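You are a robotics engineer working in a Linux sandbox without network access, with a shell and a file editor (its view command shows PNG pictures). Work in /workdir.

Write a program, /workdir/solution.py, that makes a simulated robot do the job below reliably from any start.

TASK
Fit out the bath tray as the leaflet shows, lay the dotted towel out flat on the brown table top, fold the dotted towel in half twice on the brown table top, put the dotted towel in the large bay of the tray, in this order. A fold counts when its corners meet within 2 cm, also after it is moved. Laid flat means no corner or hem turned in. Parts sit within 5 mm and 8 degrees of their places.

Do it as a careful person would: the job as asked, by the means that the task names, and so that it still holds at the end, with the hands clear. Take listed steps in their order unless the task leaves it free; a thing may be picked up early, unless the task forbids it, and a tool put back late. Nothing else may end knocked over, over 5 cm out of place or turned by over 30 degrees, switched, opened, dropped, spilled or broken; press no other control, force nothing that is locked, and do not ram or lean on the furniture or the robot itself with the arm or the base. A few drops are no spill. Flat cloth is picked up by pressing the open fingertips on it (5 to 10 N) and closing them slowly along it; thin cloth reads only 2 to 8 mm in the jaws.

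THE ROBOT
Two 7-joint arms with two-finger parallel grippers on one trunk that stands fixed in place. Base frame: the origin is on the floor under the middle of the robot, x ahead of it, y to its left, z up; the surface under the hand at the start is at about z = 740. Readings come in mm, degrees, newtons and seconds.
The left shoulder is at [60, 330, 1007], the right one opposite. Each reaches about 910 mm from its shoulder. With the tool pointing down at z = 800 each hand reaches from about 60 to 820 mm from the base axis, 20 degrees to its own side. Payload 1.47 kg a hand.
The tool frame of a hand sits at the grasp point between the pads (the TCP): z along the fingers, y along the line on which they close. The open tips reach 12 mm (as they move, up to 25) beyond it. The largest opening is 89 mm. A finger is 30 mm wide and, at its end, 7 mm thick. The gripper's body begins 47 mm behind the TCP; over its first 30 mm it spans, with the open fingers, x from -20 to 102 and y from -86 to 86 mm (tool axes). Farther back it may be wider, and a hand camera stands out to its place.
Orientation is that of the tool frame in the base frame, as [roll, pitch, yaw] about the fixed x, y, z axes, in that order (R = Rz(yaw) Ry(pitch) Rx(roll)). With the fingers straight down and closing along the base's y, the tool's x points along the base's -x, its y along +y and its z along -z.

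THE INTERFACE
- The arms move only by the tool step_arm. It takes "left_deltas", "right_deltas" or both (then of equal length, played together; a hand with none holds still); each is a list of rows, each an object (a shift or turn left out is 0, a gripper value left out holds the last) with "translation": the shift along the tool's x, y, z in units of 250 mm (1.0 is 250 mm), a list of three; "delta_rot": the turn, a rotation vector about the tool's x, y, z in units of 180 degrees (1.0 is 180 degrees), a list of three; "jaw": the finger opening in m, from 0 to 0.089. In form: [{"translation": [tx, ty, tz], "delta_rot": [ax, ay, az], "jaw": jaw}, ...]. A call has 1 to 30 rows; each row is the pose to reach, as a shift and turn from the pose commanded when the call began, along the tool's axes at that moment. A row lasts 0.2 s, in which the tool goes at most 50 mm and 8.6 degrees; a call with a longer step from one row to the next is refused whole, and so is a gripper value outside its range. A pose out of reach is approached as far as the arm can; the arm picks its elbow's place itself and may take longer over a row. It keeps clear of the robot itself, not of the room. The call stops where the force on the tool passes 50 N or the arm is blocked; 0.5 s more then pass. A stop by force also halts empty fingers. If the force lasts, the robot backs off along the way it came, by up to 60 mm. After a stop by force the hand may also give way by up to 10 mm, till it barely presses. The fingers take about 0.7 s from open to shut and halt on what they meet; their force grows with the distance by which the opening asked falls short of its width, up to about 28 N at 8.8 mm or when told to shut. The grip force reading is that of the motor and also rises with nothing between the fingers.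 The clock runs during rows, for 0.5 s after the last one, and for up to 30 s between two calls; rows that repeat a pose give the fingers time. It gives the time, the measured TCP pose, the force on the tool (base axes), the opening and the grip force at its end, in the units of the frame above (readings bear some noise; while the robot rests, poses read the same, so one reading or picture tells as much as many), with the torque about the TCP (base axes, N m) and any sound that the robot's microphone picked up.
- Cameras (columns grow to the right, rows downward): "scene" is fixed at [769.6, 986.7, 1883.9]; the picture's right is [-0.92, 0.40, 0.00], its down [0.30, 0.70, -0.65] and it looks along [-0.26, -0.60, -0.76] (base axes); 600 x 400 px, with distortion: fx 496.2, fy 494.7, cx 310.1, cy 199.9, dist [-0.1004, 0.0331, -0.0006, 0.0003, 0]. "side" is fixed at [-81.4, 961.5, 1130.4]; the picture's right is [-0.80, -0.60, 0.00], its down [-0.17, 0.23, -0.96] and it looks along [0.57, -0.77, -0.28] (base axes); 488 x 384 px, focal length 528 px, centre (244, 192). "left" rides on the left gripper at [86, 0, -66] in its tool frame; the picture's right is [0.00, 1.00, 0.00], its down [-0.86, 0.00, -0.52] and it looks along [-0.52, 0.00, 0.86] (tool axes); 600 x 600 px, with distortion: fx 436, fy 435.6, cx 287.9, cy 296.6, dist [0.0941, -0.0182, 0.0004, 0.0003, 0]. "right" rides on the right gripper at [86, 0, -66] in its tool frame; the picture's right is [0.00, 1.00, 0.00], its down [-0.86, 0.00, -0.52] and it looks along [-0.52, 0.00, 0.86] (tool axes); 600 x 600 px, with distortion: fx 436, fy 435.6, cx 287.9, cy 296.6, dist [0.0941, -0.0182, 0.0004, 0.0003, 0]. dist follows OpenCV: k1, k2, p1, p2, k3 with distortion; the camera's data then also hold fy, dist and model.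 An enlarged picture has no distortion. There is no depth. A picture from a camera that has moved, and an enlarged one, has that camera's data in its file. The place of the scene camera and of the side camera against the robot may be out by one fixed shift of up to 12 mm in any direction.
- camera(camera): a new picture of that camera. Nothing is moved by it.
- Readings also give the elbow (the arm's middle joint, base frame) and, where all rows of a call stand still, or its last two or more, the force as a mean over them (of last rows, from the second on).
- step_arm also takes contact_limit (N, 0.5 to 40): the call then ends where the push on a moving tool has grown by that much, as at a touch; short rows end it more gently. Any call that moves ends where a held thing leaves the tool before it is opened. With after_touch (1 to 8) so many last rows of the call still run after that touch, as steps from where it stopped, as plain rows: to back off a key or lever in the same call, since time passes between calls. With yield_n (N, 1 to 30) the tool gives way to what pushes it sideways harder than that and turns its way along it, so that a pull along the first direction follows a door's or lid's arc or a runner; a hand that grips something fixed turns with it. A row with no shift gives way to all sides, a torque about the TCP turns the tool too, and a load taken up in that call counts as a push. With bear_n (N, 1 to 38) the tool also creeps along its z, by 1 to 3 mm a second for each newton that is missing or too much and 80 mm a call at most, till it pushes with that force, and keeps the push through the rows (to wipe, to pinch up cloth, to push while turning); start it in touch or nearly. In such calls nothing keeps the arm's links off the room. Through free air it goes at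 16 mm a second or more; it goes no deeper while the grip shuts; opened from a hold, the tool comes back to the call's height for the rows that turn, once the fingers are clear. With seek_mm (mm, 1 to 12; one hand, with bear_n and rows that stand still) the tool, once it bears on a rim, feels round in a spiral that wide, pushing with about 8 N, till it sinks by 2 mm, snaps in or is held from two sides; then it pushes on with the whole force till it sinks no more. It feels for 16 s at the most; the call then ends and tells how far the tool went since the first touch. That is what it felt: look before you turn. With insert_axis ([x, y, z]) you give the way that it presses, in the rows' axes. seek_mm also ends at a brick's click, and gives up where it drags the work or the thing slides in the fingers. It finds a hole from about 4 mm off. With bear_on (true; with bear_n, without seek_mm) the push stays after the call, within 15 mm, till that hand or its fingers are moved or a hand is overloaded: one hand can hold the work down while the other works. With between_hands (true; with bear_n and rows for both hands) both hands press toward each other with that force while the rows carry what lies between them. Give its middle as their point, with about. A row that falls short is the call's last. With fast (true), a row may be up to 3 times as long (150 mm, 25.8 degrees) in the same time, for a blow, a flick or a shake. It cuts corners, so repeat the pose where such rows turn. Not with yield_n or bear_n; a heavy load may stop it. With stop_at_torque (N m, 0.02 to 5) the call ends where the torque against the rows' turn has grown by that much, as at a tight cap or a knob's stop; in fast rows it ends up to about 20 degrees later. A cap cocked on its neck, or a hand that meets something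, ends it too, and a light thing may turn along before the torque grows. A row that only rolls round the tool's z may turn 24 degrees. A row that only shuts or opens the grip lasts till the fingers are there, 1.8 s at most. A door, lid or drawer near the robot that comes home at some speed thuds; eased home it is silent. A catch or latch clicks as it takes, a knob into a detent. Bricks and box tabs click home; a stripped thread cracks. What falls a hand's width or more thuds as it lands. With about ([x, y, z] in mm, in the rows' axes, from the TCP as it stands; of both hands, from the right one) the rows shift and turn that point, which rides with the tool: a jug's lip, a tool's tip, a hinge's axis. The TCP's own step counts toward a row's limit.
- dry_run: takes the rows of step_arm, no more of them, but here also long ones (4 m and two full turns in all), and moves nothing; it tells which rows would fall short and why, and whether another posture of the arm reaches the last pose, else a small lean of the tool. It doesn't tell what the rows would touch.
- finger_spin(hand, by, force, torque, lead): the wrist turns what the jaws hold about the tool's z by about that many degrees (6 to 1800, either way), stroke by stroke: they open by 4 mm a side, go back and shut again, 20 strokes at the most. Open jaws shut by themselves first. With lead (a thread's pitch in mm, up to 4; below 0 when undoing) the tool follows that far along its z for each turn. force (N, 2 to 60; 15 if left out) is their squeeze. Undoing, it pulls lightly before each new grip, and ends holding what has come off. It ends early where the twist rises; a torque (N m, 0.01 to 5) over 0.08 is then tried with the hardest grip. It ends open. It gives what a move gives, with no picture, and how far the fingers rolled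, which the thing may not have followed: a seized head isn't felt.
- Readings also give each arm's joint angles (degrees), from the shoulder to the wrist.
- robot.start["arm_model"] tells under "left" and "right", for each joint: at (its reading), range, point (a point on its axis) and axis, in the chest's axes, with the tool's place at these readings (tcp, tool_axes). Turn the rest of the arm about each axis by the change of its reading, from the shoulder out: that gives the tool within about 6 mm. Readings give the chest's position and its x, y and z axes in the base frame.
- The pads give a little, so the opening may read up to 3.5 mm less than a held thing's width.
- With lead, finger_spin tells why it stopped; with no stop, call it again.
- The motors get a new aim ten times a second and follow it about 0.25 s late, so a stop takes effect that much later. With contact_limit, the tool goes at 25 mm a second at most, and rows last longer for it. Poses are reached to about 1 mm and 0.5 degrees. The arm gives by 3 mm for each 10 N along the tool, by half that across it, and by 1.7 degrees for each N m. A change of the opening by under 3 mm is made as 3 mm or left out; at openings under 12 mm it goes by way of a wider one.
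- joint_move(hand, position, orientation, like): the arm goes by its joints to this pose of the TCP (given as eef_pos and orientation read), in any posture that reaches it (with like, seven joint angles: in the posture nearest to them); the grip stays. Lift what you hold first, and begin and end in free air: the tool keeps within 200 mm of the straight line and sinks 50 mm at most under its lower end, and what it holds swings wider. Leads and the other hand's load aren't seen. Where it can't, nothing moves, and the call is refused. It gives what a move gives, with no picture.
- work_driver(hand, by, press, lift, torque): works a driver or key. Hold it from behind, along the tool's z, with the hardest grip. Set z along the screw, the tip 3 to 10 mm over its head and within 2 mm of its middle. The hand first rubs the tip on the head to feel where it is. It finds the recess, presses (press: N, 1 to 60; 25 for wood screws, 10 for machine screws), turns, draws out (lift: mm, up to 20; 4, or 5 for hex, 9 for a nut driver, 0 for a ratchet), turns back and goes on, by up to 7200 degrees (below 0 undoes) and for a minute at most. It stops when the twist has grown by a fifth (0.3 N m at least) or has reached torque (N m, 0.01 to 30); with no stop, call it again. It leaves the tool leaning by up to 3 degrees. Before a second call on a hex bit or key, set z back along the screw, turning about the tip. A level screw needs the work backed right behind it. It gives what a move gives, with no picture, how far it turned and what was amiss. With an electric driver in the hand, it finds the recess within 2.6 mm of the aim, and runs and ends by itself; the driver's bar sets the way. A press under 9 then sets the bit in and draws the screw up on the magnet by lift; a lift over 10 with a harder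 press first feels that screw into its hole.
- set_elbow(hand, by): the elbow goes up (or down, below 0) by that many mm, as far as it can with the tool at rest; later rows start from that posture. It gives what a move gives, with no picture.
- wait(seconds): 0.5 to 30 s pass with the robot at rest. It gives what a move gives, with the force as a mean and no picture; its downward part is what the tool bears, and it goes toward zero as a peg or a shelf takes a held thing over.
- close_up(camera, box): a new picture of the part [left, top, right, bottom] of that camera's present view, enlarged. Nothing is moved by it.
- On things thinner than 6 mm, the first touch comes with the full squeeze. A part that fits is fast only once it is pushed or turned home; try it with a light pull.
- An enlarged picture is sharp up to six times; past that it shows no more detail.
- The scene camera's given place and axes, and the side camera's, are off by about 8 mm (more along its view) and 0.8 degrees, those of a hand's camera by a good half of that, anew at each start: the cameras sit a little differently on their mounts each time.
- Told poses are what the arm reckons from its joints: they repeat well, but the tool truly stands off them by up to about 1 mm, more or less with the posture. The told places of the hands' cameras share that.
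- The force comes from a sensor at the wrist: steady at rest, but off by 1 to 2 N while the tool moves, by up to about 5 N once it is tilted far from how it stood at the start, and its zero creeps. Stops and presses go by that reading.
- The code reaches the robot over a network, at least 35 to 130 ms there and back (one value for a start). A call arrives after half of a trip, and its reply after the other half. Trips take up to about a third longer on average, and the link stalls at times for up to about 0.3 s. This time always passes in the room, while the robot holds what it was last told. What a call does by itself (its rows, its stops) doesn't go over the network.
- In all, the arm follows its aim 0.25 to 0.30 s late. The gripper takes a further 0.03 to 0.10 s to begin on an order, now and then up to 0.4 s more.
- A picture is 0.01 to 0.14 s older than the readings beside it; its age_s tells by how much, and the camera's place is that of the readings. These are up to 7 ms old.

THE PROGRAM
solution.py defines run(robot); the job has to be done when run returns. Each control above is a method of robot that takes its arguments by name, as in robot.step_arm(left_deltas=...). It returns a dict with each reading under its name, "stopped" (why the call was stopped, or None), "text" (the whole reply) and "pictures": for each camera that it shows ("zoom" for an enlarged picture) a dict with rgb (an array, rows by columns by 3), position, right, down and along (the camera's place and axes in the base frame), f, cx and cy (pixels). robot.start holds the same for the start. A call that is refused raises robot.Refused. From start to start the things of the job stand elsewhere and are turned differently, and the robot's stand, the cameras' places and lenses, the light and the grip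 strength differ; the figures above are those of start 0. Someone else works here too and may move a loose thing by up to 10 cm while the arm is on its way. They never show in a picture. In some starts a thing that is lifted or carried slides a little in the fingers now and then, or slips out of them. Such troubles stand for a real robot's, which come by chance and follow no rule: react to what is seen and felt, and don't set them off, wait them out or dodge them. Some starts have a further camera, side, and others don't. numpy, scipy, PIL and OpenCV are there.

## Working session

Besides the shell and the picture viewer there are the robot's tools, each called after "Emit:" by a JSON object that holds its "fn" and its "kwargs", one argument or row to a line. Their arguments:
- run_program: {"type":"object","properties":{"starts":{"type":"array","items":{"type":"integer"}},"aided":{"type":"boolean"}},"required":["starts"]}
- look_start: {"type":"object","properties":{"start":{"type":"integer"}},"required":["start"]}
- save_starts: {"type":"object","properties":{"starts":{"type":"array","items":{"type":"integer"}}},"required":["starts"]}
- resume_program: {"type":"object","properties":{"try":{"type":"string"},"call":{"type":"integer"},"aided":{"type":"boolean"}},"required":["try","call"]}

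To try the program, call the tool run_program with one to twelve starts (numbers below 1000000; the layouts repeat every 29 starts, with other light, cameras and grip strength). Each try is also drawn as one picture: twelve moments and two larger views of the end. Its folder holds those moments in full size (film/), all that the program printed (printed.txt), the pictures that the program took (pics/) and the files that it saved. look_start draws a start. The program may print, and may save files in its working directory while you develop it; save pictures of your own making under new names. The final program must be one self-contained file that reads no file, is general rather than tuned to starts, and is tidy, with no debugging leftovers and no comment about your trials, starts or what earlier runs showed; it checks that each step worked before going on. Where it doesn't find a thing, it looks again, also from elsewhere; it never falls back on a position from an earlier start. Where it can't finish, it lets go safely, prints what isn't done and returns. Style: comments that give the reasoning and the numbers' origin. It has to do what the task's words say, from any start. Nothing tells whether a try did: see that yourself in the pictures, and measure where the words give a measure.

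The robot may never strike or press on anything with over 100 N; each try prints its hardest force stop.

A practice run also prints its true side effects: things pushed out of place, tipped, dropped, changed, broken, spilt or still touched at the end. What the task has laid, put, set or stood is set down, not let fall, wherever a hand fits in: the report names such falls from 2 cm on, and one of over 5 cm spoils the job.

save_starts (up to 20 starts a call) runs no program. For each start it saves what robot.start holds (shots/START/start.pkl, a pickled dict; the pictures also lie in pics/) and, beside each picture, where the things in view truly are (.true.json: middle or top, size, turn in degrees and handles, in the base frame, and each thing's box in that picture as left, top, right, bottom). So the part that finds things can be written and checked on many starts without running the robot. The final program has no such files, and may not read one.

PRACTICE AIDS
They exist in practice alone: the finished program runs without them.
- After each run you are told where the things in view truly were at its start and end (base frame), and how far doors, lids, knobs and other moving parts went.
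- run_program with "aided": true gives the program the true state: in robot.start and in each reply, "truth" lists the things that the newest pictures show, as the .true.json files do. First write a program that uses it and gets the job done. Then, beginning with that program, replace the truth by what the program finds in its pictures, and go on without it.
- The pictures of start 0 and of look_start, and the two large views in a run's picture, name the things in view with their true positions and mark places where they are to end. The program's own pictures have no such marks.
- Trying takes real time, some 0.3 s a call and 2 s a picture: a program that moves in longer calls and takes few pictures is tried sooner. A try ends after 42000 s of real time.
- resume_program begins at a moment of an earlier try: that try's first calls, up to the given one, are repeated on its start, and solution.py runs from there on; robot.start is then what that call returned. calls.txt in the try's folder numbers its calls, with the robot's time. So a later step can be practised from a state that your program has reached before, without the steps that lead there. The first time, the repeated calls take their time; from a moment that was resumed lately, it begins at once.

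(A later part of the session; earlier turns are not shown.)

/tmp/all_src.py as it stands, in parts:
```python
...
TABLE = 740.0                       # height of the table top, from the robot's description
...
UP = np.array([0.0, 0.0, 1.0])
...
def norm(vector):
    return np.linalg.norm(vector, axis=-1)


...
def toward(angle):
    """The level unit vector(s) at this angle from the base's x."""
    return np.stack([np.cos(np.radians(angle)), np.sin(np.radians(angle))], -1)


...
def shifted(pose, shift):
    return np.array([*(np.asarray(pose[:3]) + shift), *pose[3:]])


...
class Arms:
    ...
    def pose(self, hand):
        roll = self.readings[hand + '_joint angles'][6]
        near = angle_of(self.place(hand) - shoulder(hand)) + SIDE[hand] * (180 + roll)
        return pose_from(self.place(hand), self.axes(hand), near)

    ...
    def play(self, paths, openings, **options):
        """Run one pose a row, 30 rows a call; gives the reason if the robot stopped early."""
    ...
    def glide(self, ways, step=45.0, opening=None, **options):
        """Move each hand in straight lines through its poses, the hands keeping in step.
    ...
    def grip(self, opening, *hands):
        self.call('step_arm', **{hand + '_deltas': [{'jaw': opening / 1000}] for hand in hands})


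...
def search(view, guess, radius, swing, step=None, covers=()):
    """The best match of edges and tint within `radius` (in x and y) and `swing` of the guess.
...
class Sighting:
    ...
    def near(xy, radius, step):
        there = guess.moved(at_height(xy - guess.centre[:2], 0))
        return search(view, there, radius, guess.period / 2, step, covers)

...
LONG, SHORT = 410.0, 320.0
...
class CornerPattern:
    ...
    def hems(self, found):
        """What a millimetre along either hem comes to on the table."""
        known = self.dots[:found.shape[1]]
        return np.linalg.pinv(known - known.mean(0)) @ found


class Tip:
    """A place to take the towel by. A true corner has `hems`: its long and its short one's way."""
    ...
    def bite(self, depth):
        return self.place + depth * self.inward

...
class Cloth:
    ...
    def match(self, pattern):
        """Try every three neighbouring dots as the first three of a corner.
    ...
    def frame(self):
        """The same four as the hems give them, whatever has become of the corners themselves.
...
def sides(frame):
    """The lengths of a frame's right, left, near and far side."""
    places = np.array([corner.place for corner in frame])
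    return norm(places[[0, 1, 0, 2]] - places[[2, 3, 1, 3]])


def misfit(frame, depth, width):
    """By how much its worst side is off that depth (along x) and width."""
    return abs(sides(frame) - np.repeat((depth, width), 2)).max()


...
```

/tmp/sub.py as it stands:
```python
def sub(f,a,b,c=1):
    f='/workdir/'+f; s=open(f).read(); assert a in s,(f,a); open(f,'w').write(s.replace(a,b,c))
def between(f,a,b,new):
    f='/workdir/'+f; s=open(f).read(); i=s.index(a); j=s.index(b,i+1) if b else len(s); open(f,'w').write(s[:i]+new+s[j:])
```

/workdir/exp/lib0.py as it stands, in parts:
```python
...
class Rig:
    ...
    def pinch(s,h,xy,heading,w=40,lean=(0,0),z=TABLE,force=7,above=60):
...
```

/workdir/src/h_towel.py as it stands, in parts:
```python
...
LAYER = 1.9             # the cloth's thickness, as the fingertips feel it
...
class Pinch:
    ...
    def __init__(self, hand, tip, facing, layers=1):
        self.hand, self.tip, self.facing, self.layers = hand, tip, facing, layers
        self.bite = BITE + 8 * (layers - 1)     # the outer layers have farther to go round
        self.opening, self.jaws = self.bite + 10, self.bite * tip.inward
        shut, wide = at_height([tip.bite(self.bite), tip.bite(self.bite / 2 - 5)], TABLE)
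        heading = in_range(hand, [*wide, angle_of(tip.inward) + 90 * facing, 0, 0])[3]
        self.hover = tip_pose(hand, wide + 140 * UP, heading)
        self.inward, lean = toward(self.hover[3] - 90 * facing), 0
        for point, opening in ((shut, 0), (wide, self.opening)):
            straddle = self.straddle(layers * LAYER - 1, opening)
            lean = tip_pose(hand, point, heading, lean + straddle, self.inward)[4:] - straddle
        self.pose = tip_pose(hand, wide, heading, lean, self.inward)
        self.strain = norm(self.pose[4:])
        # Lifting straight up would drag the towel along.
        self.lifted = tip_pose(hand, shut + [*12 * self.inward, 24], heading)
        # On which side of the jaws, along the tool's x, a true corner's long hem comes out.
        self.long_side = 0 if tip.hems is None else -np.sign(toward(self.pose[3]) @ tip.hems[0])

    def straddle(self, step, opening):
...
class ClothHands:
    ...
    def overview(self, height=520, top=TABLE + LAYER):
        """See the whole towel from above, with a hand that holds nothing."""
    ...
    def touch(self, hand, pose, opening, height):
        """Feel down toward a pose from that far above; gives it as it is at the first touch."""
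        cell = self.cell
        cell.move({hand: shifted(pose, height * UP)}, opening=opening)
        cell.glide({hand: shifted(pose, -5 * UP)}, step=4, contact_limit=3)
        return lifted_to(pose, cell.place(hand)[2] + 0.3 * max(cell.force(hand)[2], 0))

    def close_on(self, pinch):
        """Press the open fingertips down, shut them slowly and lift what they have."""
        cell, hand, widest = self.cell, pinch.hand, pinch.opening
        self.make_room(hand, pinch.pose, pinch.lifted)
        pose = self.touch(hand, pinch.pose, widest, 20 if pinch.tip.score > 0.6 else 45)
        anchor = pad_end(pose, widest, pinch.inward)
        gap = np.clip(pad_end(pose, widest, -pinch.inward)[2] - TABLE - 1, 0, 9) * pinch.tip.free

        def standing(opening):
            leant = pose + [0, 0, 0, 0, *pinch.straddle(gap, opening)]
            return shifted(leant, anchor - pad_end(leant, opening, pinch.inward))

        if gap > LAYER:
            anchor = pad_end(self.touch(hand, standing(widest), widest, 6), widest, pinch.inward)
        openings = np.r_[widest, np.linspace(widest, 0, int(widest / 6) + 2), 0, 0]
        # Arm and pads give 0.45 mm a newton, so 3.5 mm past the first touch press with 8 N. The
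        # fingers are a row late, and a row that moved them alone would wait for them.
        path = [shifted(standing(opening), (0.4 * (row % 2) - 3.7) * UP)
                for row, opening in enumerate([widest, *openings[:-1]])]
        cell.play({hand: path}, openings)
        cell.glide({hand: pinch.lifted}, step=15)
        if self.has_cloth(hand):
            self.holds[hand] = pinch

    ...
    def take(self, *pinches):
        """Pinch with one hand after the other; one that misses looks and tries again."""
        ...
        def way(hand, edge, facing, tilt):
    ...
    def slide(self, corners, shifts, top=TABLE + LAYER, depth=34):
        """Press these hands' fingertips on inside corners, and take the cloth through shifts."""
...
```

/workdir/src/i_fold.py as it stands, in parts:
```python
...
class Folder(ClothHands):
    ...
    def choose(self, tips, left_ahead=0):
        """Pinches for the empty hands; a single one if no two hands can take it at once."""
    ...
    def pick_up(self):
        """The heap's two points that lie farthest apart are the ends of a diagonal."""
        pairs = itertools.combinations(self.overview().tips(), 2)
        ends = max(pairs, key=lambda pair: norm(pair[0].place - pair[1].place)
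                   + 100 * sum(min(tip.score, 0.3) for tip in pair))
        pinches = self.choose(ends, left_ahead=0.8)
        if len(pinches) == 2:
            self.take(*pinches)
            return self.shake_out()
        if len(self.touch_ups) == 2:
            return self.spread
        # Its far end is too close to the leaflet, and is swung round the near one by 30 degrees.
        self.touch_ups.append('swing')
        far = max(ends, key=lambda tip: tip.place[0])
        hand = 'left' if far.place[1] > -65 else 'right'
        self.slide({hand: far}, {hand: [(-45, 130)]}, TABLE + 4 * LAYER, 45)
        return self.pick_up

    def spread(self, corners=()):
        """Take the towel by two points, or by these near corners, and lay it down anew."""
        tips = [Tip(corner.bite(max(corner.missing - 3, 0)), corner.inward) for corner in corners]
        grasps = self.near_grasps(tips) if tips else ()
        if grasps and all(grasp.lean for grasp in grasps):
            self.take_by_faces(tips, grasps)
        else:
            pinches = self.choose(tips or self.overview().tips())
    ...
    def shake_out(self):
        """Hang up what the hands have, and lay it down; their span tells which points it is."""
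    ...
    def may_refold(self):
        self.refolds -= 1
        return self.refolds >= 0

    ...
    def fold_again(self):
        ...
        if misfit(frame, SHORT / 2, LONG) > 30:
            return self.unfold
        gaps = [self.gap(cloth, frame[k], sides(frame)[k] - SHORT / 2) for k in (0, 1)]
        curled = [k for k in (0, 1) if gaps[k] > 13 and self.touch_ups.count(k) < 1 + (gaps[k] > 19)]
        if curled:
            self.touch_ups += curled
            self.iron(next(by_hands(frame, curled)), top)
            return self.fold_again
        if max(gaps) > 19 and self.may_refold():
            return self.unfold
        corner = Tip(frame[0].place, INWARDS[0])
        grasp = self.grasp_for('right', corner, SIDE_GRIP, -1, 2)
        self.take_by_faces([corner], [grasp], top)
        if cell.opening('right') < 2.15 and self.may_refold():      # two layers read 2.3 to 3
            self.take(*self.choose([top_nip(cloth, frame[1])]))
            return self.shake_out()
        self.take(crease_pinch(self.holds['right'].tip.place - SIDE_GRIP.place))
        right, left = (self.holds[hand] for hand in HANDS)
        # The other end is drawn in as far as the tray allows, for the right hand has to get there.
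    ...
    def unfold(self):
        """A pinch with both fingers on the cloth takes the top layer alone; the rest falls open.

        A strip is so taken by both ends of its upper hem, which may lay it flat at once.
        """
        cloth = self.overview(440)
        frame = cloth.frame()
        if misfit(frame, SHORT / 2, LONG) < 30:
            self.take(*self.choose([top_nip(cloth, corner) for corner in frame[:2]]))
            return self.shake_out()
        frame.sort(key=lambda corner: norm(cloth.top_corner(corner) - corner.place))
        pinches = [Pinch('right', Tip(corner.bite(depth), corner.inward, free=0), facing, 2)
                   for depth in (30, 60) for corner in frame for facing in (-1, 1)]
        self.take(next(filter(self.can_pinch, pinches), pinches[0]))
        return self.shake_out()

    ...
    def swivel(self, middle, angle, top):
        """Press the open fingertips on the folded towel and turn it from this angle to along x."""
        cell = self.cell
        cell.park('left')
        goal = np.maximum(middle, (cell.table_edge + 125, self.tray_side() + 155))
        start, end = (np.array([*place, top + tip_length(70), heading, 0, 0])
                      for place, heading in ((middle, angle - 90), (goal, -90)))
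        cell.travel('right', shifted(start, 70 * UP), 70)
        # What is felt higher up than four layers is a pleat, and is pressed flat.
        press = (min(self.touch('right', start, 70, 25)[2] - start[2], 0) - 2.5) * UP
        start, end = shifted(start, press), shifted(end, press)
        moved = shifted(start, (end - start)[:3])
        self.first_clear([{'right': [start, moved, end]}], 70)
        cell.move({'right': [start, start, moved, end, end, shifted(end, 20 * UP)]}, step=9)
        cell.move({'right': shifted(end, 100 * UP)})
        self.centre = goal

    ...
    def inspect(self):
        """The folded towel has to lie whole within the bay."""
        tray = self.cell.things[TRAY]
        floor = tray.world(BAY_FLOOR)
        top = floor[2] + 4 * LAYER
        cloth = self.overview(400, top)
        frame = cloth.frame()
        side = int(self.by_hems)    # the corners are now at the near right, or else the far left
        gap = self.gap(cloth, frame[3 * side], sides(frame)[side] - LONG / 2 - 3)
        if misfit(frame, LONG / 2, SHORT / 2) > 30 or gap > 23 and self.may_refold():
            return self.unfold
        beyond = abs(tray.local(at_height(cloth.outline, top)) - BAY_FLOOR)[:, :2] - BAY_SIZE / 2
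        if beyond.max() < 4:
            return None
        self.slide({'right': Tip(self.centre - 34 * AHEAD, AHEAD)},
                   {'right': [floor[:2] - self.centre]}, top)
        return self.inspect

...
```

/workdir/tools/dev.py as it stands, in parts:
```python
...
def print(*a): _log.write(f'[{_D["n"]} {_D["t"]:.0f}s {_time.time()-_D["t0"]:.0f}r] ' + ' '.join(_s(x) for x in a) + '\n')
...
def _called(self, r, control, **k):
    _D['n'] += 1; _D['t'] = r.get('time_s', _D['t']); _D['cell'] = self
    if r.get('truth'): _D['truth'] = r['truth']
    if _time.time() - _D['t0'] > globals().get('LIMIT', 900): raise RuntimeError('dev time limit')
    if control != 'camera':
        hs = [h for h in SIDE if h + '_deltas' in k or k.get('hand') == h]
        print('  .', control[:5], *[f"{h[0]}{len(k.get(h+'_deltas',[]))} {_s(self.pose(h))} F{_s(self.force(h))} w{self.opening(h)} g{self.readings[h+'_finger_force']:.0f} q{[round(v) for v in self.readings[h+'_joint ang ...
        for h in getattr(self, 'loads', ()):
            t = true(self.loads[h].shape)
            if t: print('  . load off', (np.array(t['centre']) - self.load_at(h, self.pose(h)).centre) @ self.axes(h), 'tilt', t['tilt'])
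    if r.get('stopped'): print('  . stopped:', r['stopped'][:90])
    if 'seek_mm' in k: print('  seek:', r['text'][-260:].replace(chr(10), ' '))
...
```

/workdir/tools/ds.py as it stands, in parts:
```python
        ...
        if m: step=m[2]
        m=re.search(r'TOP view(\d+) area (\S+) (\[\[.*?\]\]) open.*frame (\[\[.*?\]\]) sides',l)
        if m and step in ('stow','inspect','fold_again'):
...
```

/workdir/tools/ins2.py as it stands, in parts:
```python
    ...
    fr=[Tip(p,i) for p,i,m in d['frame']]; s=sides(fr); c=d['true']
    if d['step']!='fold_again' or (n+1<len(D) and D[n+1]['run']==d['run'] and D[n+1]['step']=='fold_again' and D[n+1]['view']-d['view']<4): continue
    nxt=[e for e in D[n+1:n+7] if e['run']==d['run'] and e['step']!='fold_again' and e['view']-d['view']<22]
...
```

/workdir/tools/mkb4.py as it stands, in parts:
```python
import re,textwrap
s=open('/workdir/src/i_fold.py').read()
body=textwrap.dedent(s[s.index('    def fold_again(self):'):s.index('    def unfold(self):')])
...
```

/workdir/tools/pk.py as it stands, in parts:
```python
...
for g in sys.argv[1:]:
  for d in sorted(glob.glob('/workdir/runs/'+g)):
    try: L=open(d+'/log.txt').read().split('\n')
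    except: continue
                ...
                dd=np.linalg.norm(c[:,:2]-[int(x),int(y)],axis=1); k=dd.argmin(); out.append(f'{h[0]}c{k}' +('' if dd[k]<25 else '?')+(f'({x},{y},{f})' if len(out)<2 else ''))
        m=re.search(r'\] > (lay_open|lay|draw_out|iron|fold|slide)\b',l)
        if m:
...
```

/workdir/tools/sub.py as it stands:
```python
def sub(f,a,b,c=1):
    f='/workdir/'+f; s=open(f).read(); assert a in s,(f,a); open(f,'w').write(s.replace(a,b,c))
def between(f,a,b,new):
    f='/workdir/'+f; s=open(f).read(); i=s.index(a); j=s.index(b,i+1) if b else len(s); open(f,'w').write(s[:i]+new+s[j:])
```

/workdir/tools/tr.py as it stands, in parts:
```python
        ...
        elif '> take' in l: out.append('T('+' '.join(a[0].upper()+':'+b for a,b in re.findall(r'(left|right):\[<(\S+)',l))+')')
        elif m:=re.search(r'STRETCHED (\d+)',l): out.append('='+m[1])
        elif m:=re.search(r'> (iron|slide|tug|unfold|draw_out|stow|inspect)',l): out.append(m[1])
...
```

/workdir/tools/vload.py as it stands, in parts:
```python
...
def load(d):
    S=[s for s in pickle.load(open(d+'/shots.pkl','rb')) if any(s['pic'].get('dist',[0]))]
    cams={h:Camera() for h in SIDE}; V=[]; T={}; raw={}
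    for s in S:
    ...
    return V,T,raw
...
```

```bash
cd /workdir; cp -r src old/src_059; cat > /tmp/e.py <<'E'
exec(open('/workdir/tools/sub.py').read())
sub('src/i_fold.py','''        """The heap's two points that lie farthest apart are the ends of a diagonal."""
        pairs = itertools.combinations(self.overview().tips(), 2)
        ends = max(pairs, key=lambda pair: norm(pair[0].place - pair[1].place)
                   + 100 * sum(min(tip.score, 0.3) for tip in pair))
        pinches = self.choose(ends, left_ahead=0.8)
        if len(pinches) == 2:
            self.take(*pinches)
            return self.shake_out()
        if len(self.touch_ups) == 2:
            return self.spread
        # Its far end is too close to the leaflet, and is swung round the near one by 30 degrees.
        self.touch_ups.append('swing')
        far = max(ends, key=lambda tip: tip.place[0])
        hand = 'left' if far.place[1] > -65 else 'right'
        self.slide({hand: far}, {hand: [(-45, 130)]}, TABLE + 4 * LAYER, 45)
        return self.pick_up
''','''        """The heap's two points that lie farthest apart are the ends of a diagonal.

        The far one goes to the left hand: taken that way round, the heap falls open best.
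        """
        pairs = itertools.combinations(self.overview().tips(), 2)
        ends = max(pairs, key=lambda pair: norm(pair[0].place - pair[1].place)
                   + 100 * sum(min(tip.score, 0.3) for tip in pair))
        for swings in range(3):
            pinches = self.choose(ends, left_ahead=0.8)
            if len(pinches) == 2:
                self.take(*pinches)
                return self.shake_out()
            if swings < 2:
                ends = self.swing(*sorted(ends, key=lambda tip: tip.place[0]))
        return self.spread

    def swing(self, near, far):
        """Slide the heap's far end off the leaflet, 30 degrees round the near one; gives both."""
        hand, shift = 'left' if far.place[1] > -65 else 'right', np.array([-45, 130])
        self.slide({hand: far}, {hand: [shift]}, TABLE + 4 * LAYER, 45)
        tips = self.overview().tips()
        return [min(tips, key=lambda tip: norm(tip.place - place))
                for place in (near.place, far.place + shift)]
''')
sub('src/h_towel.py','''        # On which side of the jaws, along the tool's x, a true corner's long hem comes out.
        self.long_side = 0 if tip.hems is None else -np.sign(toward(self.pose[3]) @ tip.hems[0])
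''','''        # On which side of the jaws, along the tool's x, a sure corner's long hem comes out.
        is_known = tip.hems is not None and tip.score > 0.7
        self.long_side = -np.sign(toward(self.pose[3]) @ tip.hems[0]) if is_known else 0
''')
sub('src/h_towel.py','''        cell.glide({hand: shifted(pose, -5 * UP)}, step=4, contact_limit=3)
''','''        for _ in range(3):      # a jolt or a loose pleat also ends the move, but too high up
            cell.glide({hand: shifted(pose, -5 * UP)}, step=4, contact_limit=3)
            if cell.place(hand)[2] < pose[2] + 4:
                break
''')
sub('src/h_towel.py','''        cell.play({hand: path}, openings)
        cell.glide({hand: pinch.lifted}, step=15)
''','''        if cell.play({hand: path}, openings):       # stopped half shut, they would hold loosely
            cell.grip(widest, hand)
        cell.glide({hand: pinch.lifted}, step=15)
''')
sub('src/i_fold.py','''        # What is felt higher up than four layers is a pleat, and is pressed flat.
        press = (min(self.touch('right', start, 70, 25)[2] - start[2], 0) - 2.5) * UP
''','''        # Four layers give by 2.5 at a touch; what is felt higher up is a pleat, to be pressed flat.
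        press = (min(self.touch('right', start, 70, 25)[2] - start[2], -2.5) - 2.5) * UP
''')
sub('src/i_fold.py','''        if max(gaps) > 19 and self.may_refold():
            return self.unfold
''','''        # The left end stays below, where a short layer is drawn in by 10 more on the way.
        if (gaps[0] > 19 or gaps[1] > 16) and self.may_refold():
            return self.unfold
''')
sub('src/i_fold.py','''        """A pinch with both fingers on the cloth takes the top layer alone; the rest falls open.

        A strip is so taken by both ends of its upper hem, which may lay it flat at once.
        """''','''        """Lift the top layer, so that the rest falls open.

        A strip is taken by both ends of its upper hem, which may lay it flat at once.
        """''')
sub('src/i_fold.py','''        gap = self.gap(cloth, frame[3 * side], sides(frame)[side] - LONG / 2 - 3)
        if misfit(frame, LONG / 2, SHORT / 2) > 30 or gap > 23 and self.may_refold():
''','''        # The hems' end is as wide as the two layers that lie farthest apart make it.
        excess = max(sides(frame)[side] - LONG / 2 - 3, 1.5 * (sides(frame)[2 + side] - SHORT / 2))
        gap = self.gap(cloth, frame[3 * side], excess)
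        if misfit(frame, LONG / 2, SHORT / 2) > 30 or gap > 22.5 and self.may_refold():
''')
E
python3 /tmp/e.py; cat > /tmp/t.py <<'E'
exec(open('/workdir/tools/vload.py').read())
D=pickle.load(open('/tmp/ds.pkl','rb'))
def gaps(c): return norm(c[:,None]-c).max(), norm((c[:,None]-c)[...,:2]).max()
for d in D:
    if d['step']!='inspect': continue
    fr=[Tip(p,i) for p,i,m in d['frame']]; s=sides(fr); c=d['true']; g3,g2=gaps(c)
    if g3>60: continue
    k=min((0,3),key=lambda k:norm(fr[k].place-c[:,:2].mean(0))); side=k//3
    top=min([x[0] for x in d['corners']]+[fr[k].bite(25)],key=lambda p:norm(p-fr[k].place))
    t=[norm(top-fr[k].place)+3,d['frame'][k][2]+4,2*(s[side]-208),3*(s[2+side]-160)]
    print(d['run'][9:],'g3 %.0f g2 %.0f'%(g3,g2),np.round(t),'ALARM' if max(t)>22.5 else '', 'miss' if max(t)<=22.5 and g3>20.4 else '')
E
python3 /tmp/t.py
```

```text
296 g3 19 g2 16 [12. 13. -9.  9.]  
297 g3 18 g2 16 [18. 12.  8. 15.]  
298 g3 13 g2 11 [10.  5.  1. -7.]  
302 g3 26 g2 18 [15.  8.  1.  3.]  miss
322 g3 41 g2 40 [  5.   4.  35. -12.] ALARM 
323 g3 21 g2 15 [12.  9.  1. -6.]  miss
324 g3 13 g2 12 [ 9.  6.  2. -8.]  
326 g3 16 g2 15 [15.  4.  8. -5.]  
327 g3 10 g2 4 [ 5.  6. -5. -6.]  
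330 g3 11 g2 9 [ 5.  6. -3. 19.]  
334 g3 28 g2 28 [ 6.  8. -6. 27.] ALARM 
335 g3 20 g2 20 [ 16.  16.   8. -12.]  
353 g3 15 g2 14 [14. 11.  3.  4.]  
369 g3 18 g2 11 [7. 5. 3. 0.]  
370 g3 16 g2 16 [16. 17. 10. 12.]  
375 g3 18 g2 14 [13. 13.  5. 26.] ALARM 
377 g3 20 g2 18 [12. 11.  9. 10.]  miss
384 g3 11 g2 11 [ 8.  5. -0. -5.]  
391 g3 20 g2 14 [13.  8. -2.  6.]  
407 g3 38 g2 37 [22. 17. -0. 63.] ALARM 
418 g3 16 g2 10 [10.  8.  2. -3.]  
418 g3 16 g2 10 [12.  8.  4. -1.]  
419 g3 28 g2 28 [ 5.  5. -9. 23.] ALARM 
419 g3 26 g2 26 [ 5.  6. -5. 23.] ALARM 
423 g3 17 g2 15 [12.  7.  1. -2.]  
423 g3 17 g2 15 [12.  8.  2. -1.]  
424 g3 19 g2 17 [14. 12. 11. 10.]  
424 g3 19 g2 17 [14. 12. 11. 10.]  
430 g3 17 g2 15 [11. 10.  8. 10.]  
430 g3 16 g2 15 [13. 10. 10. 12.]  
432 g3 11 g2 11 [ 8.  7.  1. -6.]  
432 g3 11 g2 11 [ 8.  7.  2. -6.]  
434 g3 18 g2 13 [10. 10.  4. -8.]  
434 g3 17 g2 14 [ 10.   9.   3. -11.]  
435 g3 18 g2 17 [12. 14. 17. 19.]  
436 g3 12 g2 11 [10.  8.  5. -5.]  
438 g3 20 g2 10 [ 8.  6. -1. -8.]  
440 g3 19 g2 14 [13. 14.  5. 11.]  
441 g3 11 g2 9 [ 9.  8. -2. -4.]  
443 g3 22 g2 21 [ 4.  7.  4. 24.] ALARM 
445 g3 16 g2 13 [  6.   6.  -0. -12.]  
448 g3 30 g2 28 [14. 13. -5. 35.] ALARM 
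451 g3 17 g2 16 [16. 10. -2.  4.]  
```

```bash
cd /workdir; cat tools/pk.py; cat > tools/seq.py <<'E'
#!/usr/bin/env python3
"""seq.py glob...: the whole sequence of towel steps, with which true corners were taken and the spans"""
import sys,re,glob,numpy as np
for g in sys.argv[1:]:
  for d in sorted(glob.glob('/workdir/runs/'+g)):
    out=[]; c=None; last=''
    for l in open(d+'/log.txt'):
        m=re.search(r'TOP view(\d+) area (\S+) (\[\[.*?\]\]) open',l)
        if m: c=np.array(eval(m[3]),float); area=m[2]; view=m[1]
        m=re.search(r'> close_on (\w)\w+:\[<(\S+) (-?\d+),(-?\d+) a\S+ s(\S+)',l)
        if m and c is not None and last not in('fold_again','fold'):
            dd=np.linalg.norm(c[:,:2]-[int(m[3]),int(m[4])],axis=1); k=dd.argmin()
            out.append(m[1]+(str(k) if dd[k]<15 else f'{k}?' if dd[k]<45 else 'x')+('' if m[2]=='pt' else 'C'))
        m=re.search(r'STRETCHED (\d+)',l)
        if m: out.append(f'={m[1]}')
        m=re.match(r'\[(\d+) (\d+)s (\d+)r\] > (draw_out|smooth|fold|fold_again|unfold|stow|inspect|spread|swivel|iron)\b(.*)',l)
        if m:
            if m[4] not in('iron','swivel','draw_out'): last=m[4]
            t={'draw_out':'D','smooth':'sm','fold':f'FOLD1({m[3]}r)','fold_again':'F2','unfold':f'UNFOLD(v{view})' if c is not None else 'UNFOLD','stow':'st','inspect':'in','spread':'|' if not m[5].strip() else '|near','swivel':'sw','iron':'ir'}[m[4]]
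            out.append(t)
        m=re.search(r'Trying again: (.*)',l)
        if m and c is not None: out.append('!'+m[1][:28].replace(' ','_'))
        m=re.search(r'(\d+)r\] (DONE|NOTDONE) hems (\w+) gap (\S+) xy (\S+)',l)
        if m: out.append(f'{m[2]}[{m[4]}/{m[5]}{" hems" if m[3]=="True" else ""} {m[1]}r]')
        if 'time limit' in l and 'Error' in l and 'raise' not in l: out.append('CUT')
    print(d.split('/')[-1].replace('start',''),' '.join(out))
E
python3 tools/seq.py '055_*' '058_*' '059_*' '048_*' | grep -E "UNFOLD|CUT" | cut -c1-420
```

```text
#!/usr/bin/env python3
"""pk.py glob..: first pick-up: which hand took the far end, spans, final corner assignment"""
import sys,re,glob,numpy as np
for g in sys.argv[1:]:
  for d in sorted(glob.glob('/workdir/runs/'+g)):
    try: L=open(d+'/log.txt').read().split('\n')
    except: continue
    s=next((i for i,l in enumerate(L) if '> pick_up' in l),None)
    if s is None: continue
    out=[]; c=None
    for l in L[s:]:
        m=re.search(r'TOP .*area (\S+) (\[\[.*?\]\]) open',l)
        if m: c=np.array(eval(m[2]),float)
        if re.search(r'\] > take ',l):
            for h,x,y,f in re.findall(r'(left|right):\[<\S+ (-?\d+),(-?\d+) .*?>,(-?1)\]',l):
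                dd=np.linalg.norm(c[:,:2]-[int(x),int(y)],axis=1); k=dd.argmin(); out.append(f'{h[0]}c{k}' +('' if dd[k]<25 else '?')+(f'({x},{y},{f})' if len(out)<2 else ''))
        m=re.search(r'\] > (lay_open|lay|draw_out|iron|fold|slide)\b',l)
        if m:
            out.append(m[1])
            if m[1]=='fold': break
    if c is not None:
        k=[np.argmin(c[:,:2]@v) for v in ([1,1],[1,-1],[-1,1],[-1,-1])]
        print(d.split('/')[-1][:3],d[-3:],' '.join(out)[:170].replace('lay_open lay','open'),'| NL c%d'%k[1])
055_325 | r3C l1 l1? !the_move_was_stopped:_stoppe D | l0 r3? =336 sm | r2C l1 =332 sm ir sm ir sm |near =348 sm sm FOLD1(1430r) F2 ir F2 ir st sw st sw st in NOTDONE[215.1/214.6 hems 2033r] UNFOLD(v87) rx D | l1C rx =325 sm | l0C rxC =304 | l1 =439 | l2C =262 | lx r3? =375 sm | l0C r3? =341 sm | l1C rx =280 | l0C r3? =288 CUT
055_329 | l3C r1 =439 | l2C =354 sm ir ir sm FOLD1(1024r) F2 ir F2 !the_right_hand_fell_short. D F2 UNFOLD(v69) r2? D | l1 r3? =439 | l0C =313 | l1? r3? =439 | l2 =220 D | l3? r0 =251 | r1 lxC =231 D | lx r0C =296 | lx =411 | r0C l2? =430 | l2C =439 UNFOLD(v98) D | r0 lx =357 sm | r1 l2C =336 sm ir CUT
055_330 | l3C r1C =440 | l2C =365 sm !the_right_hand_fell_short. sm ir ir sm FOLD1(1017r) F2 ir st sw st in NOTDONE[133.0/130.5 1502r] UNFOLD(v83) rx rx D | rx l3 =304 | r0C l3? =303 | l2C =438 | l3 =344 sm | r2C l3C =263 | l0? =403 | l1? =349 sm ir sm FOLD1(2716r) F2 ir F2 ir st sw st !the_move_was_stopped:_stoppe st in DONE[10.7/9.5 3252r]
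055_333 | l3C rx =348 sm | rxC lx =276 | l2C =361 sm | r0C lx =437 | l1C =248 | l1? =260 | l2C r0? r0? =402 | l3 r0 =244 | l2? r0? =377 sm | r1? l2 =292 | r0? l3? =303 | l2 r0 =439 | l1? =280 | l2 r0 =439 | l3 =315 | l2C r0 =440 | !the_move_was_stopped:_stoppe UNFOLD(v92) r1? D | l2 rx CUT
055_335 | rxC lx =166 D | rxC l1 =331 sm | l0C r3C =352 sm ir sm ir sm |near =345 sm FOLD1(1443r) F2 ir st sw st in NOTDONE[309.5/285.3 hems 1969r] UNFOLD(v82) r2? D | r2 l0C =441 | !the_right_hand_fell_short. | l1C r3 =440 | !the_right_hand_fell_short. UNFOLD(v88) !the_hands_cannot_take_the_to UNFOLD(v92) !the_hands_cannot_take_the_to UNFOLD(v93) !the_hands_cannot_take_the_to | l0C r3C =365 sm ir sm FOLD1(2651r) F2 
058_408 r3? l1 =439 | l0C =348 sm ir sm FOLD1(1308r) !the_left_hand_fell_short. sm FOLD1(1346r) !the_left_hand_fell_short. sm FOLD1(1379r) !the_left_hand_fell_short. sm FOLD1(1398r) !the_left_hand_fell_short. UNFOLD(v62) r2? D | lx r2C =283 | l0 =441 | r3? =345 sm | r2C l1? =343 sm ir ir sm ir sm |near r3? l0C =328 sm ir ir sm ir ir sm |near l1? r2C =340 sm ir ir sm ir CUT
058_409 r3C l1 =439 | l0C =366 sm sm FOLD1(1459r) F2 st ir st UNFOLD(v84) r3? D | l0C r3? =325 sm ir sm ir sm |near =346 sm ir sm ir sm sm FOLD1(2940r) F2 ir F2 !the_move_was_stopped:_stoppe CUT
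058_424 l3C r1C =440 | l2C =337 sm ir ir sm FOLD1(1332r) F2 ir F2 ir F2 UNFOLD(v69) r1 l3? =319 | r1C l2C =339 sm ir sm FOLD1(2209r) F2 st ir st sw st in DONE[19.0/17.2 3099r]
058_425 l3 r1C =439 | !the_towel_has_moved. | l2? rx =366 sm | l3? r0C =357 sm FOLD1(1625r) F2 st ir st UNFOLD(v77) rx D | rx l1C =319 | l1 rx =280 | r2C l1 =354 sm ir sm ir sm |near CUT
058_426 l3 r1 r1? =439 | l2C =361 sm FOLD1(1328r) F2 st ir st UNFOLD(v77) r1? D | l2C r1? =324 sm ir ir sm ir sm |near =368 sm ir sm ir sm FOLD1(2833r) !the_move_was_stopped:_stoppe sm FOLD1(2917r) F2 CUT
059_437 r3? l1 =440 | l0C =363 sm ir sm FOLD1(1221r) F2 !the_right_hand_fell_short. F2 !the_right_hand_fell_short. F2 !the_right_hand_fell_short. UNFOLD(v65) l1 D | l1? r3C =347 sm | r3C lx =377 sm | r2C l1? =321 sm ir sm ir sm FOLD1(2324r) F2 ir F2 !the_right_hand_fell_short. F2 !the_right_hand_fell_short. F2 !the_right_hand_fell_short. UNFOLD(v96) r3 l0 =336 sm | r2C lx =383 sm CUT
059_457 r3 lxC =439 | r2C =357 sm | r3? l1C =440 | r3 =439 | r0C =263 | l2C =440 | l3 =363 sm | l2C rx =282 | l3C rx =283 | rx lx =302 | l2? r1? =337 sm ir ir sm ir sm |near =349 CUT
059_462 r3C l1 =440 | l3C =438 | l1? =440 | r3? lx =383 sm | r2C l0 =440 | l1? =345 sm |near r3C l0? =320 sm ir sm |near r2C l1? =311 | lx =400 | lx =264 | l0 r2? =440 | l1 =290 | l0? rx =217 D CUT
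048_297 | r3C lx =272 | l1C =440 | l0C =347 sm ir ir sm ir sm FOLD1(1463r) F2 ir st sw st in UNFOLD(v91) rx D | l1C rx =383 sm !the_right_hand_fell_short. sm | l0C rx =400 | r1C =244 | l2C =359 sm | l3 rx =245 | rxC l2C =246 | l3? =364 sm | r0C l3 =299 | l2 =438 | !the_towel_has_moved. | lx r0 =174 D | lx r0 =396 sm CUT
048_300 | l3C r1C =439 | l2C =373 sm ir ir sm ir sm |near !the_move_was_stopped:_stoppe sm |near =337 sm ir sm ir sm |near !the_move_was_stopped:_stoppe sm sm FOLD1(3556r) F2 !the_hands_cannot_take_the_to F2 !the_right_hand_fell_short. F2 !the_right_hand_fell_short. UNFOLD(v311) l2 D | rx l2 CUT
048_304 | l3C rx =375 sm | l2C D | rx l2 =414 | r1C l2 =363 sm ir sm FOLD1(1459r) F2 ir st sw st in UNFOLD(v80) rx D | l3 rx =339 sm | r1? lx =371 sm | l2C r1? =312 | l3 r1? =421 | r0C lx =400 | l1C =235 | l2 =431 | lx r0 =346 sm | l2C r1? =320 sm | l3C r0? =326 sm ir ir sm ir ir sm |near =357 CUT
048_305 | l3C r1C =440 | l2C =353 sm ir sm FOLD1(1133r) F2 UNFOLD(v60) r1 l3 =331 sm ir sm ir sm |near =340 sm ir sm ir sm |near =324 sm |near =321 sm |near =322 sm |near =321 sm |near =322 sm ir sm |near =321 sm | l3C r0 =280 | r1? l2C =243 | l3? r0C =373 sm | l2C rx =234 D | rx l2C =368 sm | rx l2C =357 sm | l3? r0? CUT
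048_307 | l3C r1C =441 | l2C =349 sm ir sm FOLD1(1104r) F2 UNFOLD(v60) l3? r1 =316 | r0? lx =399 sm | r1? D | rxC l2? =405 | l2C =439 | l3 =344 sm | l2C r1? =338 sm ir sm ir sm |near =353 sm FOLD1(2747r) F2 UNFOLD(v96) r1 l2 =320 sm | r0C lxC =418 | l2 =438 | l3 =339 sm | l3C r0 =335 sm | r2C l3 =243 | l0 =440 CUT
048_310 | l3C r1 r1? =439 | l2C =325 sm ir sm sm sm FOLD1(1966r) F2 D !there_is_no_room_to_lay_the_ F2 UNFOLD(v156) r0 l3 =335 sm sm sm sm FOLD1(2481r) !the_move_was_stopped:_stoppe sm FOLD1(2541r) F2 ir st UNFOLD(v184) r0? D !there_is_no_room_to_lay_the_ UNFOLD(v185) rx D !there_is_no_room_to_lay_the_ UNFOLD(v188) r1? D !there_is_no_room_to_lay_the_ | rxC lx =217 D !there_is_no_room_to_lay_the_ D | !there_is_no_clea
048_311 | l3C rx =253 | r1 l3? =439 | l2C =327 sm | rx l3? =295 | l2C rxC =439 | lx =400 | l2C =439 | rx l2C =316 | l3 r0 =319 | lx r0 =424 | r1C lx =349 sm | r0C lx =255 | l2C =439 | l1C =267 | l2C r0 =440 | lx =186 D | r0? lx =363 sm | r1C l2C =347 sm ir sm FOLD1(3871r) F2 UNFOLD(v111) CUT
048_316 | r3? l1 =439 | l0C =349 sm sm FOLD1(1275r) F2 ir st sw st in UNFOLD(v80) !the_hands_cannot_take_the_to UNFOLD(v81) !the_hands_cannot_take_the_to UNFOLD(v82) !the_hands_cannot_take_the_to | !the_towel_offers_no_place_to | l2C D !the_left_hand_fell_short. D | !there_is_no_clear_way_for_th D UNFOLD(v85) !the_right_hand_fell_short. D UNFOLD(v85) r0? D | r1? l2C =295 | r1 l2C =313 | r3C l2 =237 | l0C =357 sm | l1
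048_320 | r3C l1 =439 | l0C =349 sm ir sm FOLD1(1157r) F2 ir st sw st in UNFOLD(v76) rx D | l1? rx =324 sm | l2C r3? =252 | r0C l3?C =271 | l2C =415 | lx =363 sm | l2? rx =228 D | rx l2? =424 | r0C l2? =439 | r1? =311 | lx r1 =399 sm | l2C r1? =299 | lx r1 =415 | r1? l3C CUT
```

```bash
cd /workdir; cat tools/f1b.py; python3 tools/f1b.py '057_*' '058_*' '059_*' 2>&1 | cut -c1-230
```

```text
#!/usr/bin/env python3
"""f1b.py glob..: fold 1 per run: lower corner seen vs true, top corner at laid / let go, strip"""
import sys,re,ast,glob,numpy as np
def C(l):
    m=re.search(r'(\[\[-?\d+,-?\d+,\d+\],.*?\]\])',l); return np.array(ast.literal_eval(m.group(1))) if m else None
f=lambda v:'('+','.join(f'{x:3.0f}' for x in v)+')'
for g in sys.argv[1:]:
  for d in sorted(glob.glob(f'/workdir/runs/{g}')):
    st=None
    for l in open(d+'/log.txt'):
        s=l.split('] ',1)[-1].strip()
        if s.startswith('TOP'): 
            c=C(s)
            if st=='let' and c is not None:
                print(d[-12:].replace('_start',':'),' | '.join(out[h]+' strip'+f(c[N[h]]-c[F[h]])+' low'+f((c[F[h]]-low[h])[:2]) for h in (0,1))); st=None
            if c is not None: flat=c
        elif re.match(r'> fold( |$)',s):
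            st='fold'; o=np.argsort(flat[:,0]); N=sorted(o[:2],key=lambda k:flat[k,1]); F=sorted(o[2:],key=lambda k:flat[k,1]); out=['R','L']; h=0; low=[0,0]
            for k in (0,1): out[k]+=f' c{F[k]} z{flat[F[k],2]-741:2d}'
        elif st=='fold' and s.startswith('stray'):
            m=np.array(ast.literal_eval(re.search(r'mate (\S+)',s).group(1))); c=C(s); low[h]=c[F[h]]
            out[h]+=' st'+f(ast.literal_eval(s.split()[1]))+' true-seen'+f([*(c[F[h]][:2]-m),c[F[h]][2]-741]); h+=1
        elif st=='fold' and s.startswith('PEEK let'): st='let'
        elif s.startswith('Trying'): st=None
057:353 R c3 z 7 st(  9,  6) true-seen(  4, 10,  8) strip( -3, -4,  3) low( -3, -1) | L c0 z 0 st( 24, 10) true-seen( -2, -3,  0) strip( -2,  2,  1) low( -1,  1)
057:357 R c1 z 3 st( 22,  3) true-seen(  5,  3,  4) strip( -9, -1,  1) low(  0,  0) | L c2 z 2 st( 24,  9) true-seen( -1, -4,  0) strip( 11, -9, 14) low(  0,  0)
057:358 R c1 z13 st( 24, -2) true-seen(  1,  4,  0) strip( 10,  3,  3) low( -1, -1) | L c2 z 5 st( 19,  6) true-seen( -1, -5,  0) strip(  2, -5, 12) low(  0,  0)
057:364 R c2 z23 st( 31, -6) true-seen(  2,  0,  3) strip( 10,  8, -1) low(  0,  0) | L c1 z 6 st( 21, -4) true-seen( -2,  1,  0) strip(  4,  2, 13) low(  0, -1)
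057:364 R c2 z15 st( 23,  1) true-seen(  0,  1,  0) strip( 13,  6,  2) low(  0,  0) | L c1 z 7 st( 23,  4) true-seen(  0, -2,  0) strip(  0,  3,  1) low( -1,  2)
057:369 R c1 z16 st( 27, -6) true-seen(  2,  5,  0) strip( -2,  4,  1) low( -1, -3) | L c2 z 2 st( 18,  3) true-seen(  3, -4,  0) strip( -2,  1,  1) low(  0,  0)
057:370 R c3 z 6 st( 16,  5) true-seen(  6,  8,  8) strip( -4, -3,  3) low( -1,  0) | L c0 z 0 st( 25,  6) true-seen(  4,  3,  0) strip( -7, -4,  3) low(  0,  0)
057:375 R c1 z 0 st( 16,  8) true-seen(  8, 10,  9) strip( -5, -3,  3) low( -5, -4) | L c2 z 4 st( 21, 12) true-seen(  4, -1,  0) strip(  7, -8, 12) low( -2,  1)
057:377 R c1 z 5 st( 16,  2) true-seen(  7, 10,  9) strip( -6, -3,  3) low( -5, -3) | L c2 z 9 st( 22, 10) true-seen(  1, -5,  0) strip( -1,  5,  0) low(  0,  1)
057:380 R c1 z10 st(  9, 12) true-seen(  5,  5,  0) strip( -3, -1,  6) low( -2, -1) | L c2 z 5 st( 19, 13) true-seen(  2,  0,  0) strip( -1, -5,  7) low( -2,  1)
057:384 R c1 z 0 st( 25,  1) true-seen(  1,  2,  1) strip( -2, -2,  3) low( -1,  0) | L c2 z 2 st( 24,  8) true-seen( -2, -7,  0) strip(  4,  3,  0) low(  0,  0)
057:391 R c1 z 6 st( 24, -1) true-seen(  5,  8,  8) strip( -5, -2,  8) low( -1,  0) | L c2 z 4 st( 25,  7) true-seen(  1, -2,  0) strip(  7,-10, 13) low(  0,  0)
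058:407 R c3 z 8 st( 16,  3) true-seen(  4,  9,  9) strip( -1, -5,  3) low( -3, -1) | L c0 z 4 st( 22,  9) true-seen(  4, -1,  0) strip( -4,  1,  4) low(  0,  0)
058:409 R c3 z12 st( 24, 21) true-seen(  5, -2,  0) strip(-15,  7, 13) low(  1, -6) | L c0 z 3 st( 30, 12) true-seen(  1, -3,  0) strip(  0,  6,  1) low( -1,  1)
058:409 R c2 z 0 st( 34, -5) true-seen(  0,  1,  2) strip( -1, 26, 13) low(  0,  0) | L c1 z 9 st( 28,  1) true-seen(  0, -2,  0) strip( -2,  1,  1) low( -1,  0)
058:418 R c3 z10 st( 18,  6) true-seen(  4,  5,  4) strip( -7,  3,  4) low(  0,  0) | L c0 z 3 st( 30, 13) true-seen(  4, -2,  0) strip( -5,  5,  2) low(  0,  1)
058:419 R c1 z 3 st( 21,-10) true-seen(  4,  0,  6) strip( -4,  3,  2) low( -1,  0) | L c2 z 3 st(  5, -4) true-seen( -1, -6,  0) strip( 14, -4, 13) low( -1, -1)
058:423 R c1 z 4 st( 22,  3) true-seen(  6,  9,  8) strip( -4, -5,  2) low( -3, -2) | L c2 z 0 st( 30,  7) true-seen(  3, -4,  2) strip( -1,  3, 10) low(  0,  0)
058:424 R c1 z12 st(-13,  9) true-seen(  5,  6, 11) strip( -2,  3, -2) low( -3,  0) | L c2 z 5 st( 41, 13) true-seen(-38, -0,  0) strip( 32, -6, 12) low(  2,  0)
058:424 R c1 z11 st( 27, -1) true-seen(  5,  8, 13) strip( -1,  2,  0) low(-36, -3) | L c2 z 6 st( 19,  6) true-seen( -1, -5,  0) strip(  2,  0,  9) low(  7,  2)
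058:425 R c0 z 1 st( 13, 12) true-seen(  0,  6,  0) strip( -5,  3,  0) low(  1, -1) | L c3 z 5 st( 26, 15) true-seen(  3, -7,  0) strip( -4,  9,  8) low( -7,  2)
058:426 R c1 z10 st( 16, -1) true-seen(  4,  6,  0) strip( -3,  0, 12) low( -1, -2) | L c2 z 0 st( 17,  2) true-seen(  3, -3,  0) strip(  2, -3, 15) low( -1,  0)
058:426 R c0 z 0 st( 10,  7) true-seen(  1,  1,  0) strip(  1,  6,  2) low(  1,  0) | L c3 z 5 st( 18, 10) true-seen(  4, -2,  0) strip( -1,  2,  4) low( -7,  0)
058:430 R c1 z 1 st( 15, 11) true-seen(  4,  5,  7) strip(  0,  1,  4) low(-13,  0) | L c2 z 0 st( 28, 12) true-seen( -0, -6,  0) strip(  2,  6,  8) low(  0,  0)
058:432 R c3 z 0 st( 22, -5) true-seen( -0,  1,  0) strip( -1,  4,  3) low( -2, -1) | L c0 z 3 st( 21,  1) true-seen(  2, -2,  0) strip( -1,  4,  1) low(  1, -1)
058:434 R c1 z 7 st( 22,  3) true-seen(  5,  8,  9) strip( -4,  4,  0) low( -6, -3) | L c2 z 0 st( 27,  8) true-seen( -0, -2,  0) strip(  9, -7, 12) low( -2,  0)
059:435 R c3 z 7 st( 15,  8) true-seen(  0,  8,  4) strip( -5, -2,  4) low(  1,  0) | L c0 z 0 st( 25, 14) true-seen(  1,  1,  0) strip(  3,  1,  9) low( -1,  1)
059:436 R c3 z 8 st( 16,  3) true-seen(  4, 10,  9) strip( -4, -3,  4) low( -2, -1) | L c0 z 2 st( 25, 10) true-seen(  2, -1,  0) strip( -3,  1,  2) low( -1,  0)
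059:437 R c2 z 1 st( 21, 20) true-seen( -3,  2,  0) strip(  6, 19,  1) low(  0,  0) | L c1 z21 st( 40, 21) true-seen( -7, -1,  0) strip(  9,  2,  5) low(  0,  2)
059:438 R c3 z20 st( 17,  3) true-seen( -1,  3,  0) strip(  0, -1,  8) low( -1,  0) | L c0 z 2 st( 22,  5) true-seen(  2, -2,  0) strip(  1,  3,  3) low(  0,  0)
059:440 R c3 z 6 st( 17,  5) true-seen(  5,  7,  9) strip( -5, -4,  3) low( -1,  0) | L c0 z 0 st( 24,  9) true-seen(  0, -5,  0) strip( 10, -5, 13) low(  0,  0)
059:441 R c3 z 3 st( 17,  7) true-seen(  6, 11,  9) strip( -6, -4,  5) low( -2, -2) | L c0 z 3 st( 27, 12) true-seen(  1, -3,  0) strip( -2,  3,  4) low( -1,  1)
059:443 R c2 z 0 st( 22,  3) true-seen(  0,  2,  2) strip( -7,  2,  1) low(  0,  0) | L c1 z 0 st( 27,  6) true-seen(  0,  1,  2) strip( -1,  3,  2) low( -1,  0)
059:445 R c3 z21 st( 29,  6) true-seen( -1,  2,  0) strip( -7,  8,  1) low(  0,  2) | L c0 z 4 st( 37, 13) true-seen(  0, -6,  0) strip(  2, 11,  0) low( -1,  1)
059:448 R c1 z10 st( 10, -8) true-seen(  3,  2,  0) strip(  1,  6, 10) low( -2, -3) | L c2 z 0 st(  6, -0) true-seen( -4, -6,  2) strip(  7,  0, 10) low(  1,  0)
059:451 R c3 z26 st( 15,  6) true-seen( -1,  2,  4) strip( -2,  5,  0) low( -3,  0) | L c0 z 0 st( 24,  9) true-seen(  0, -2,  5) strip(  2,  8,  0) low( -1,  0)
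```

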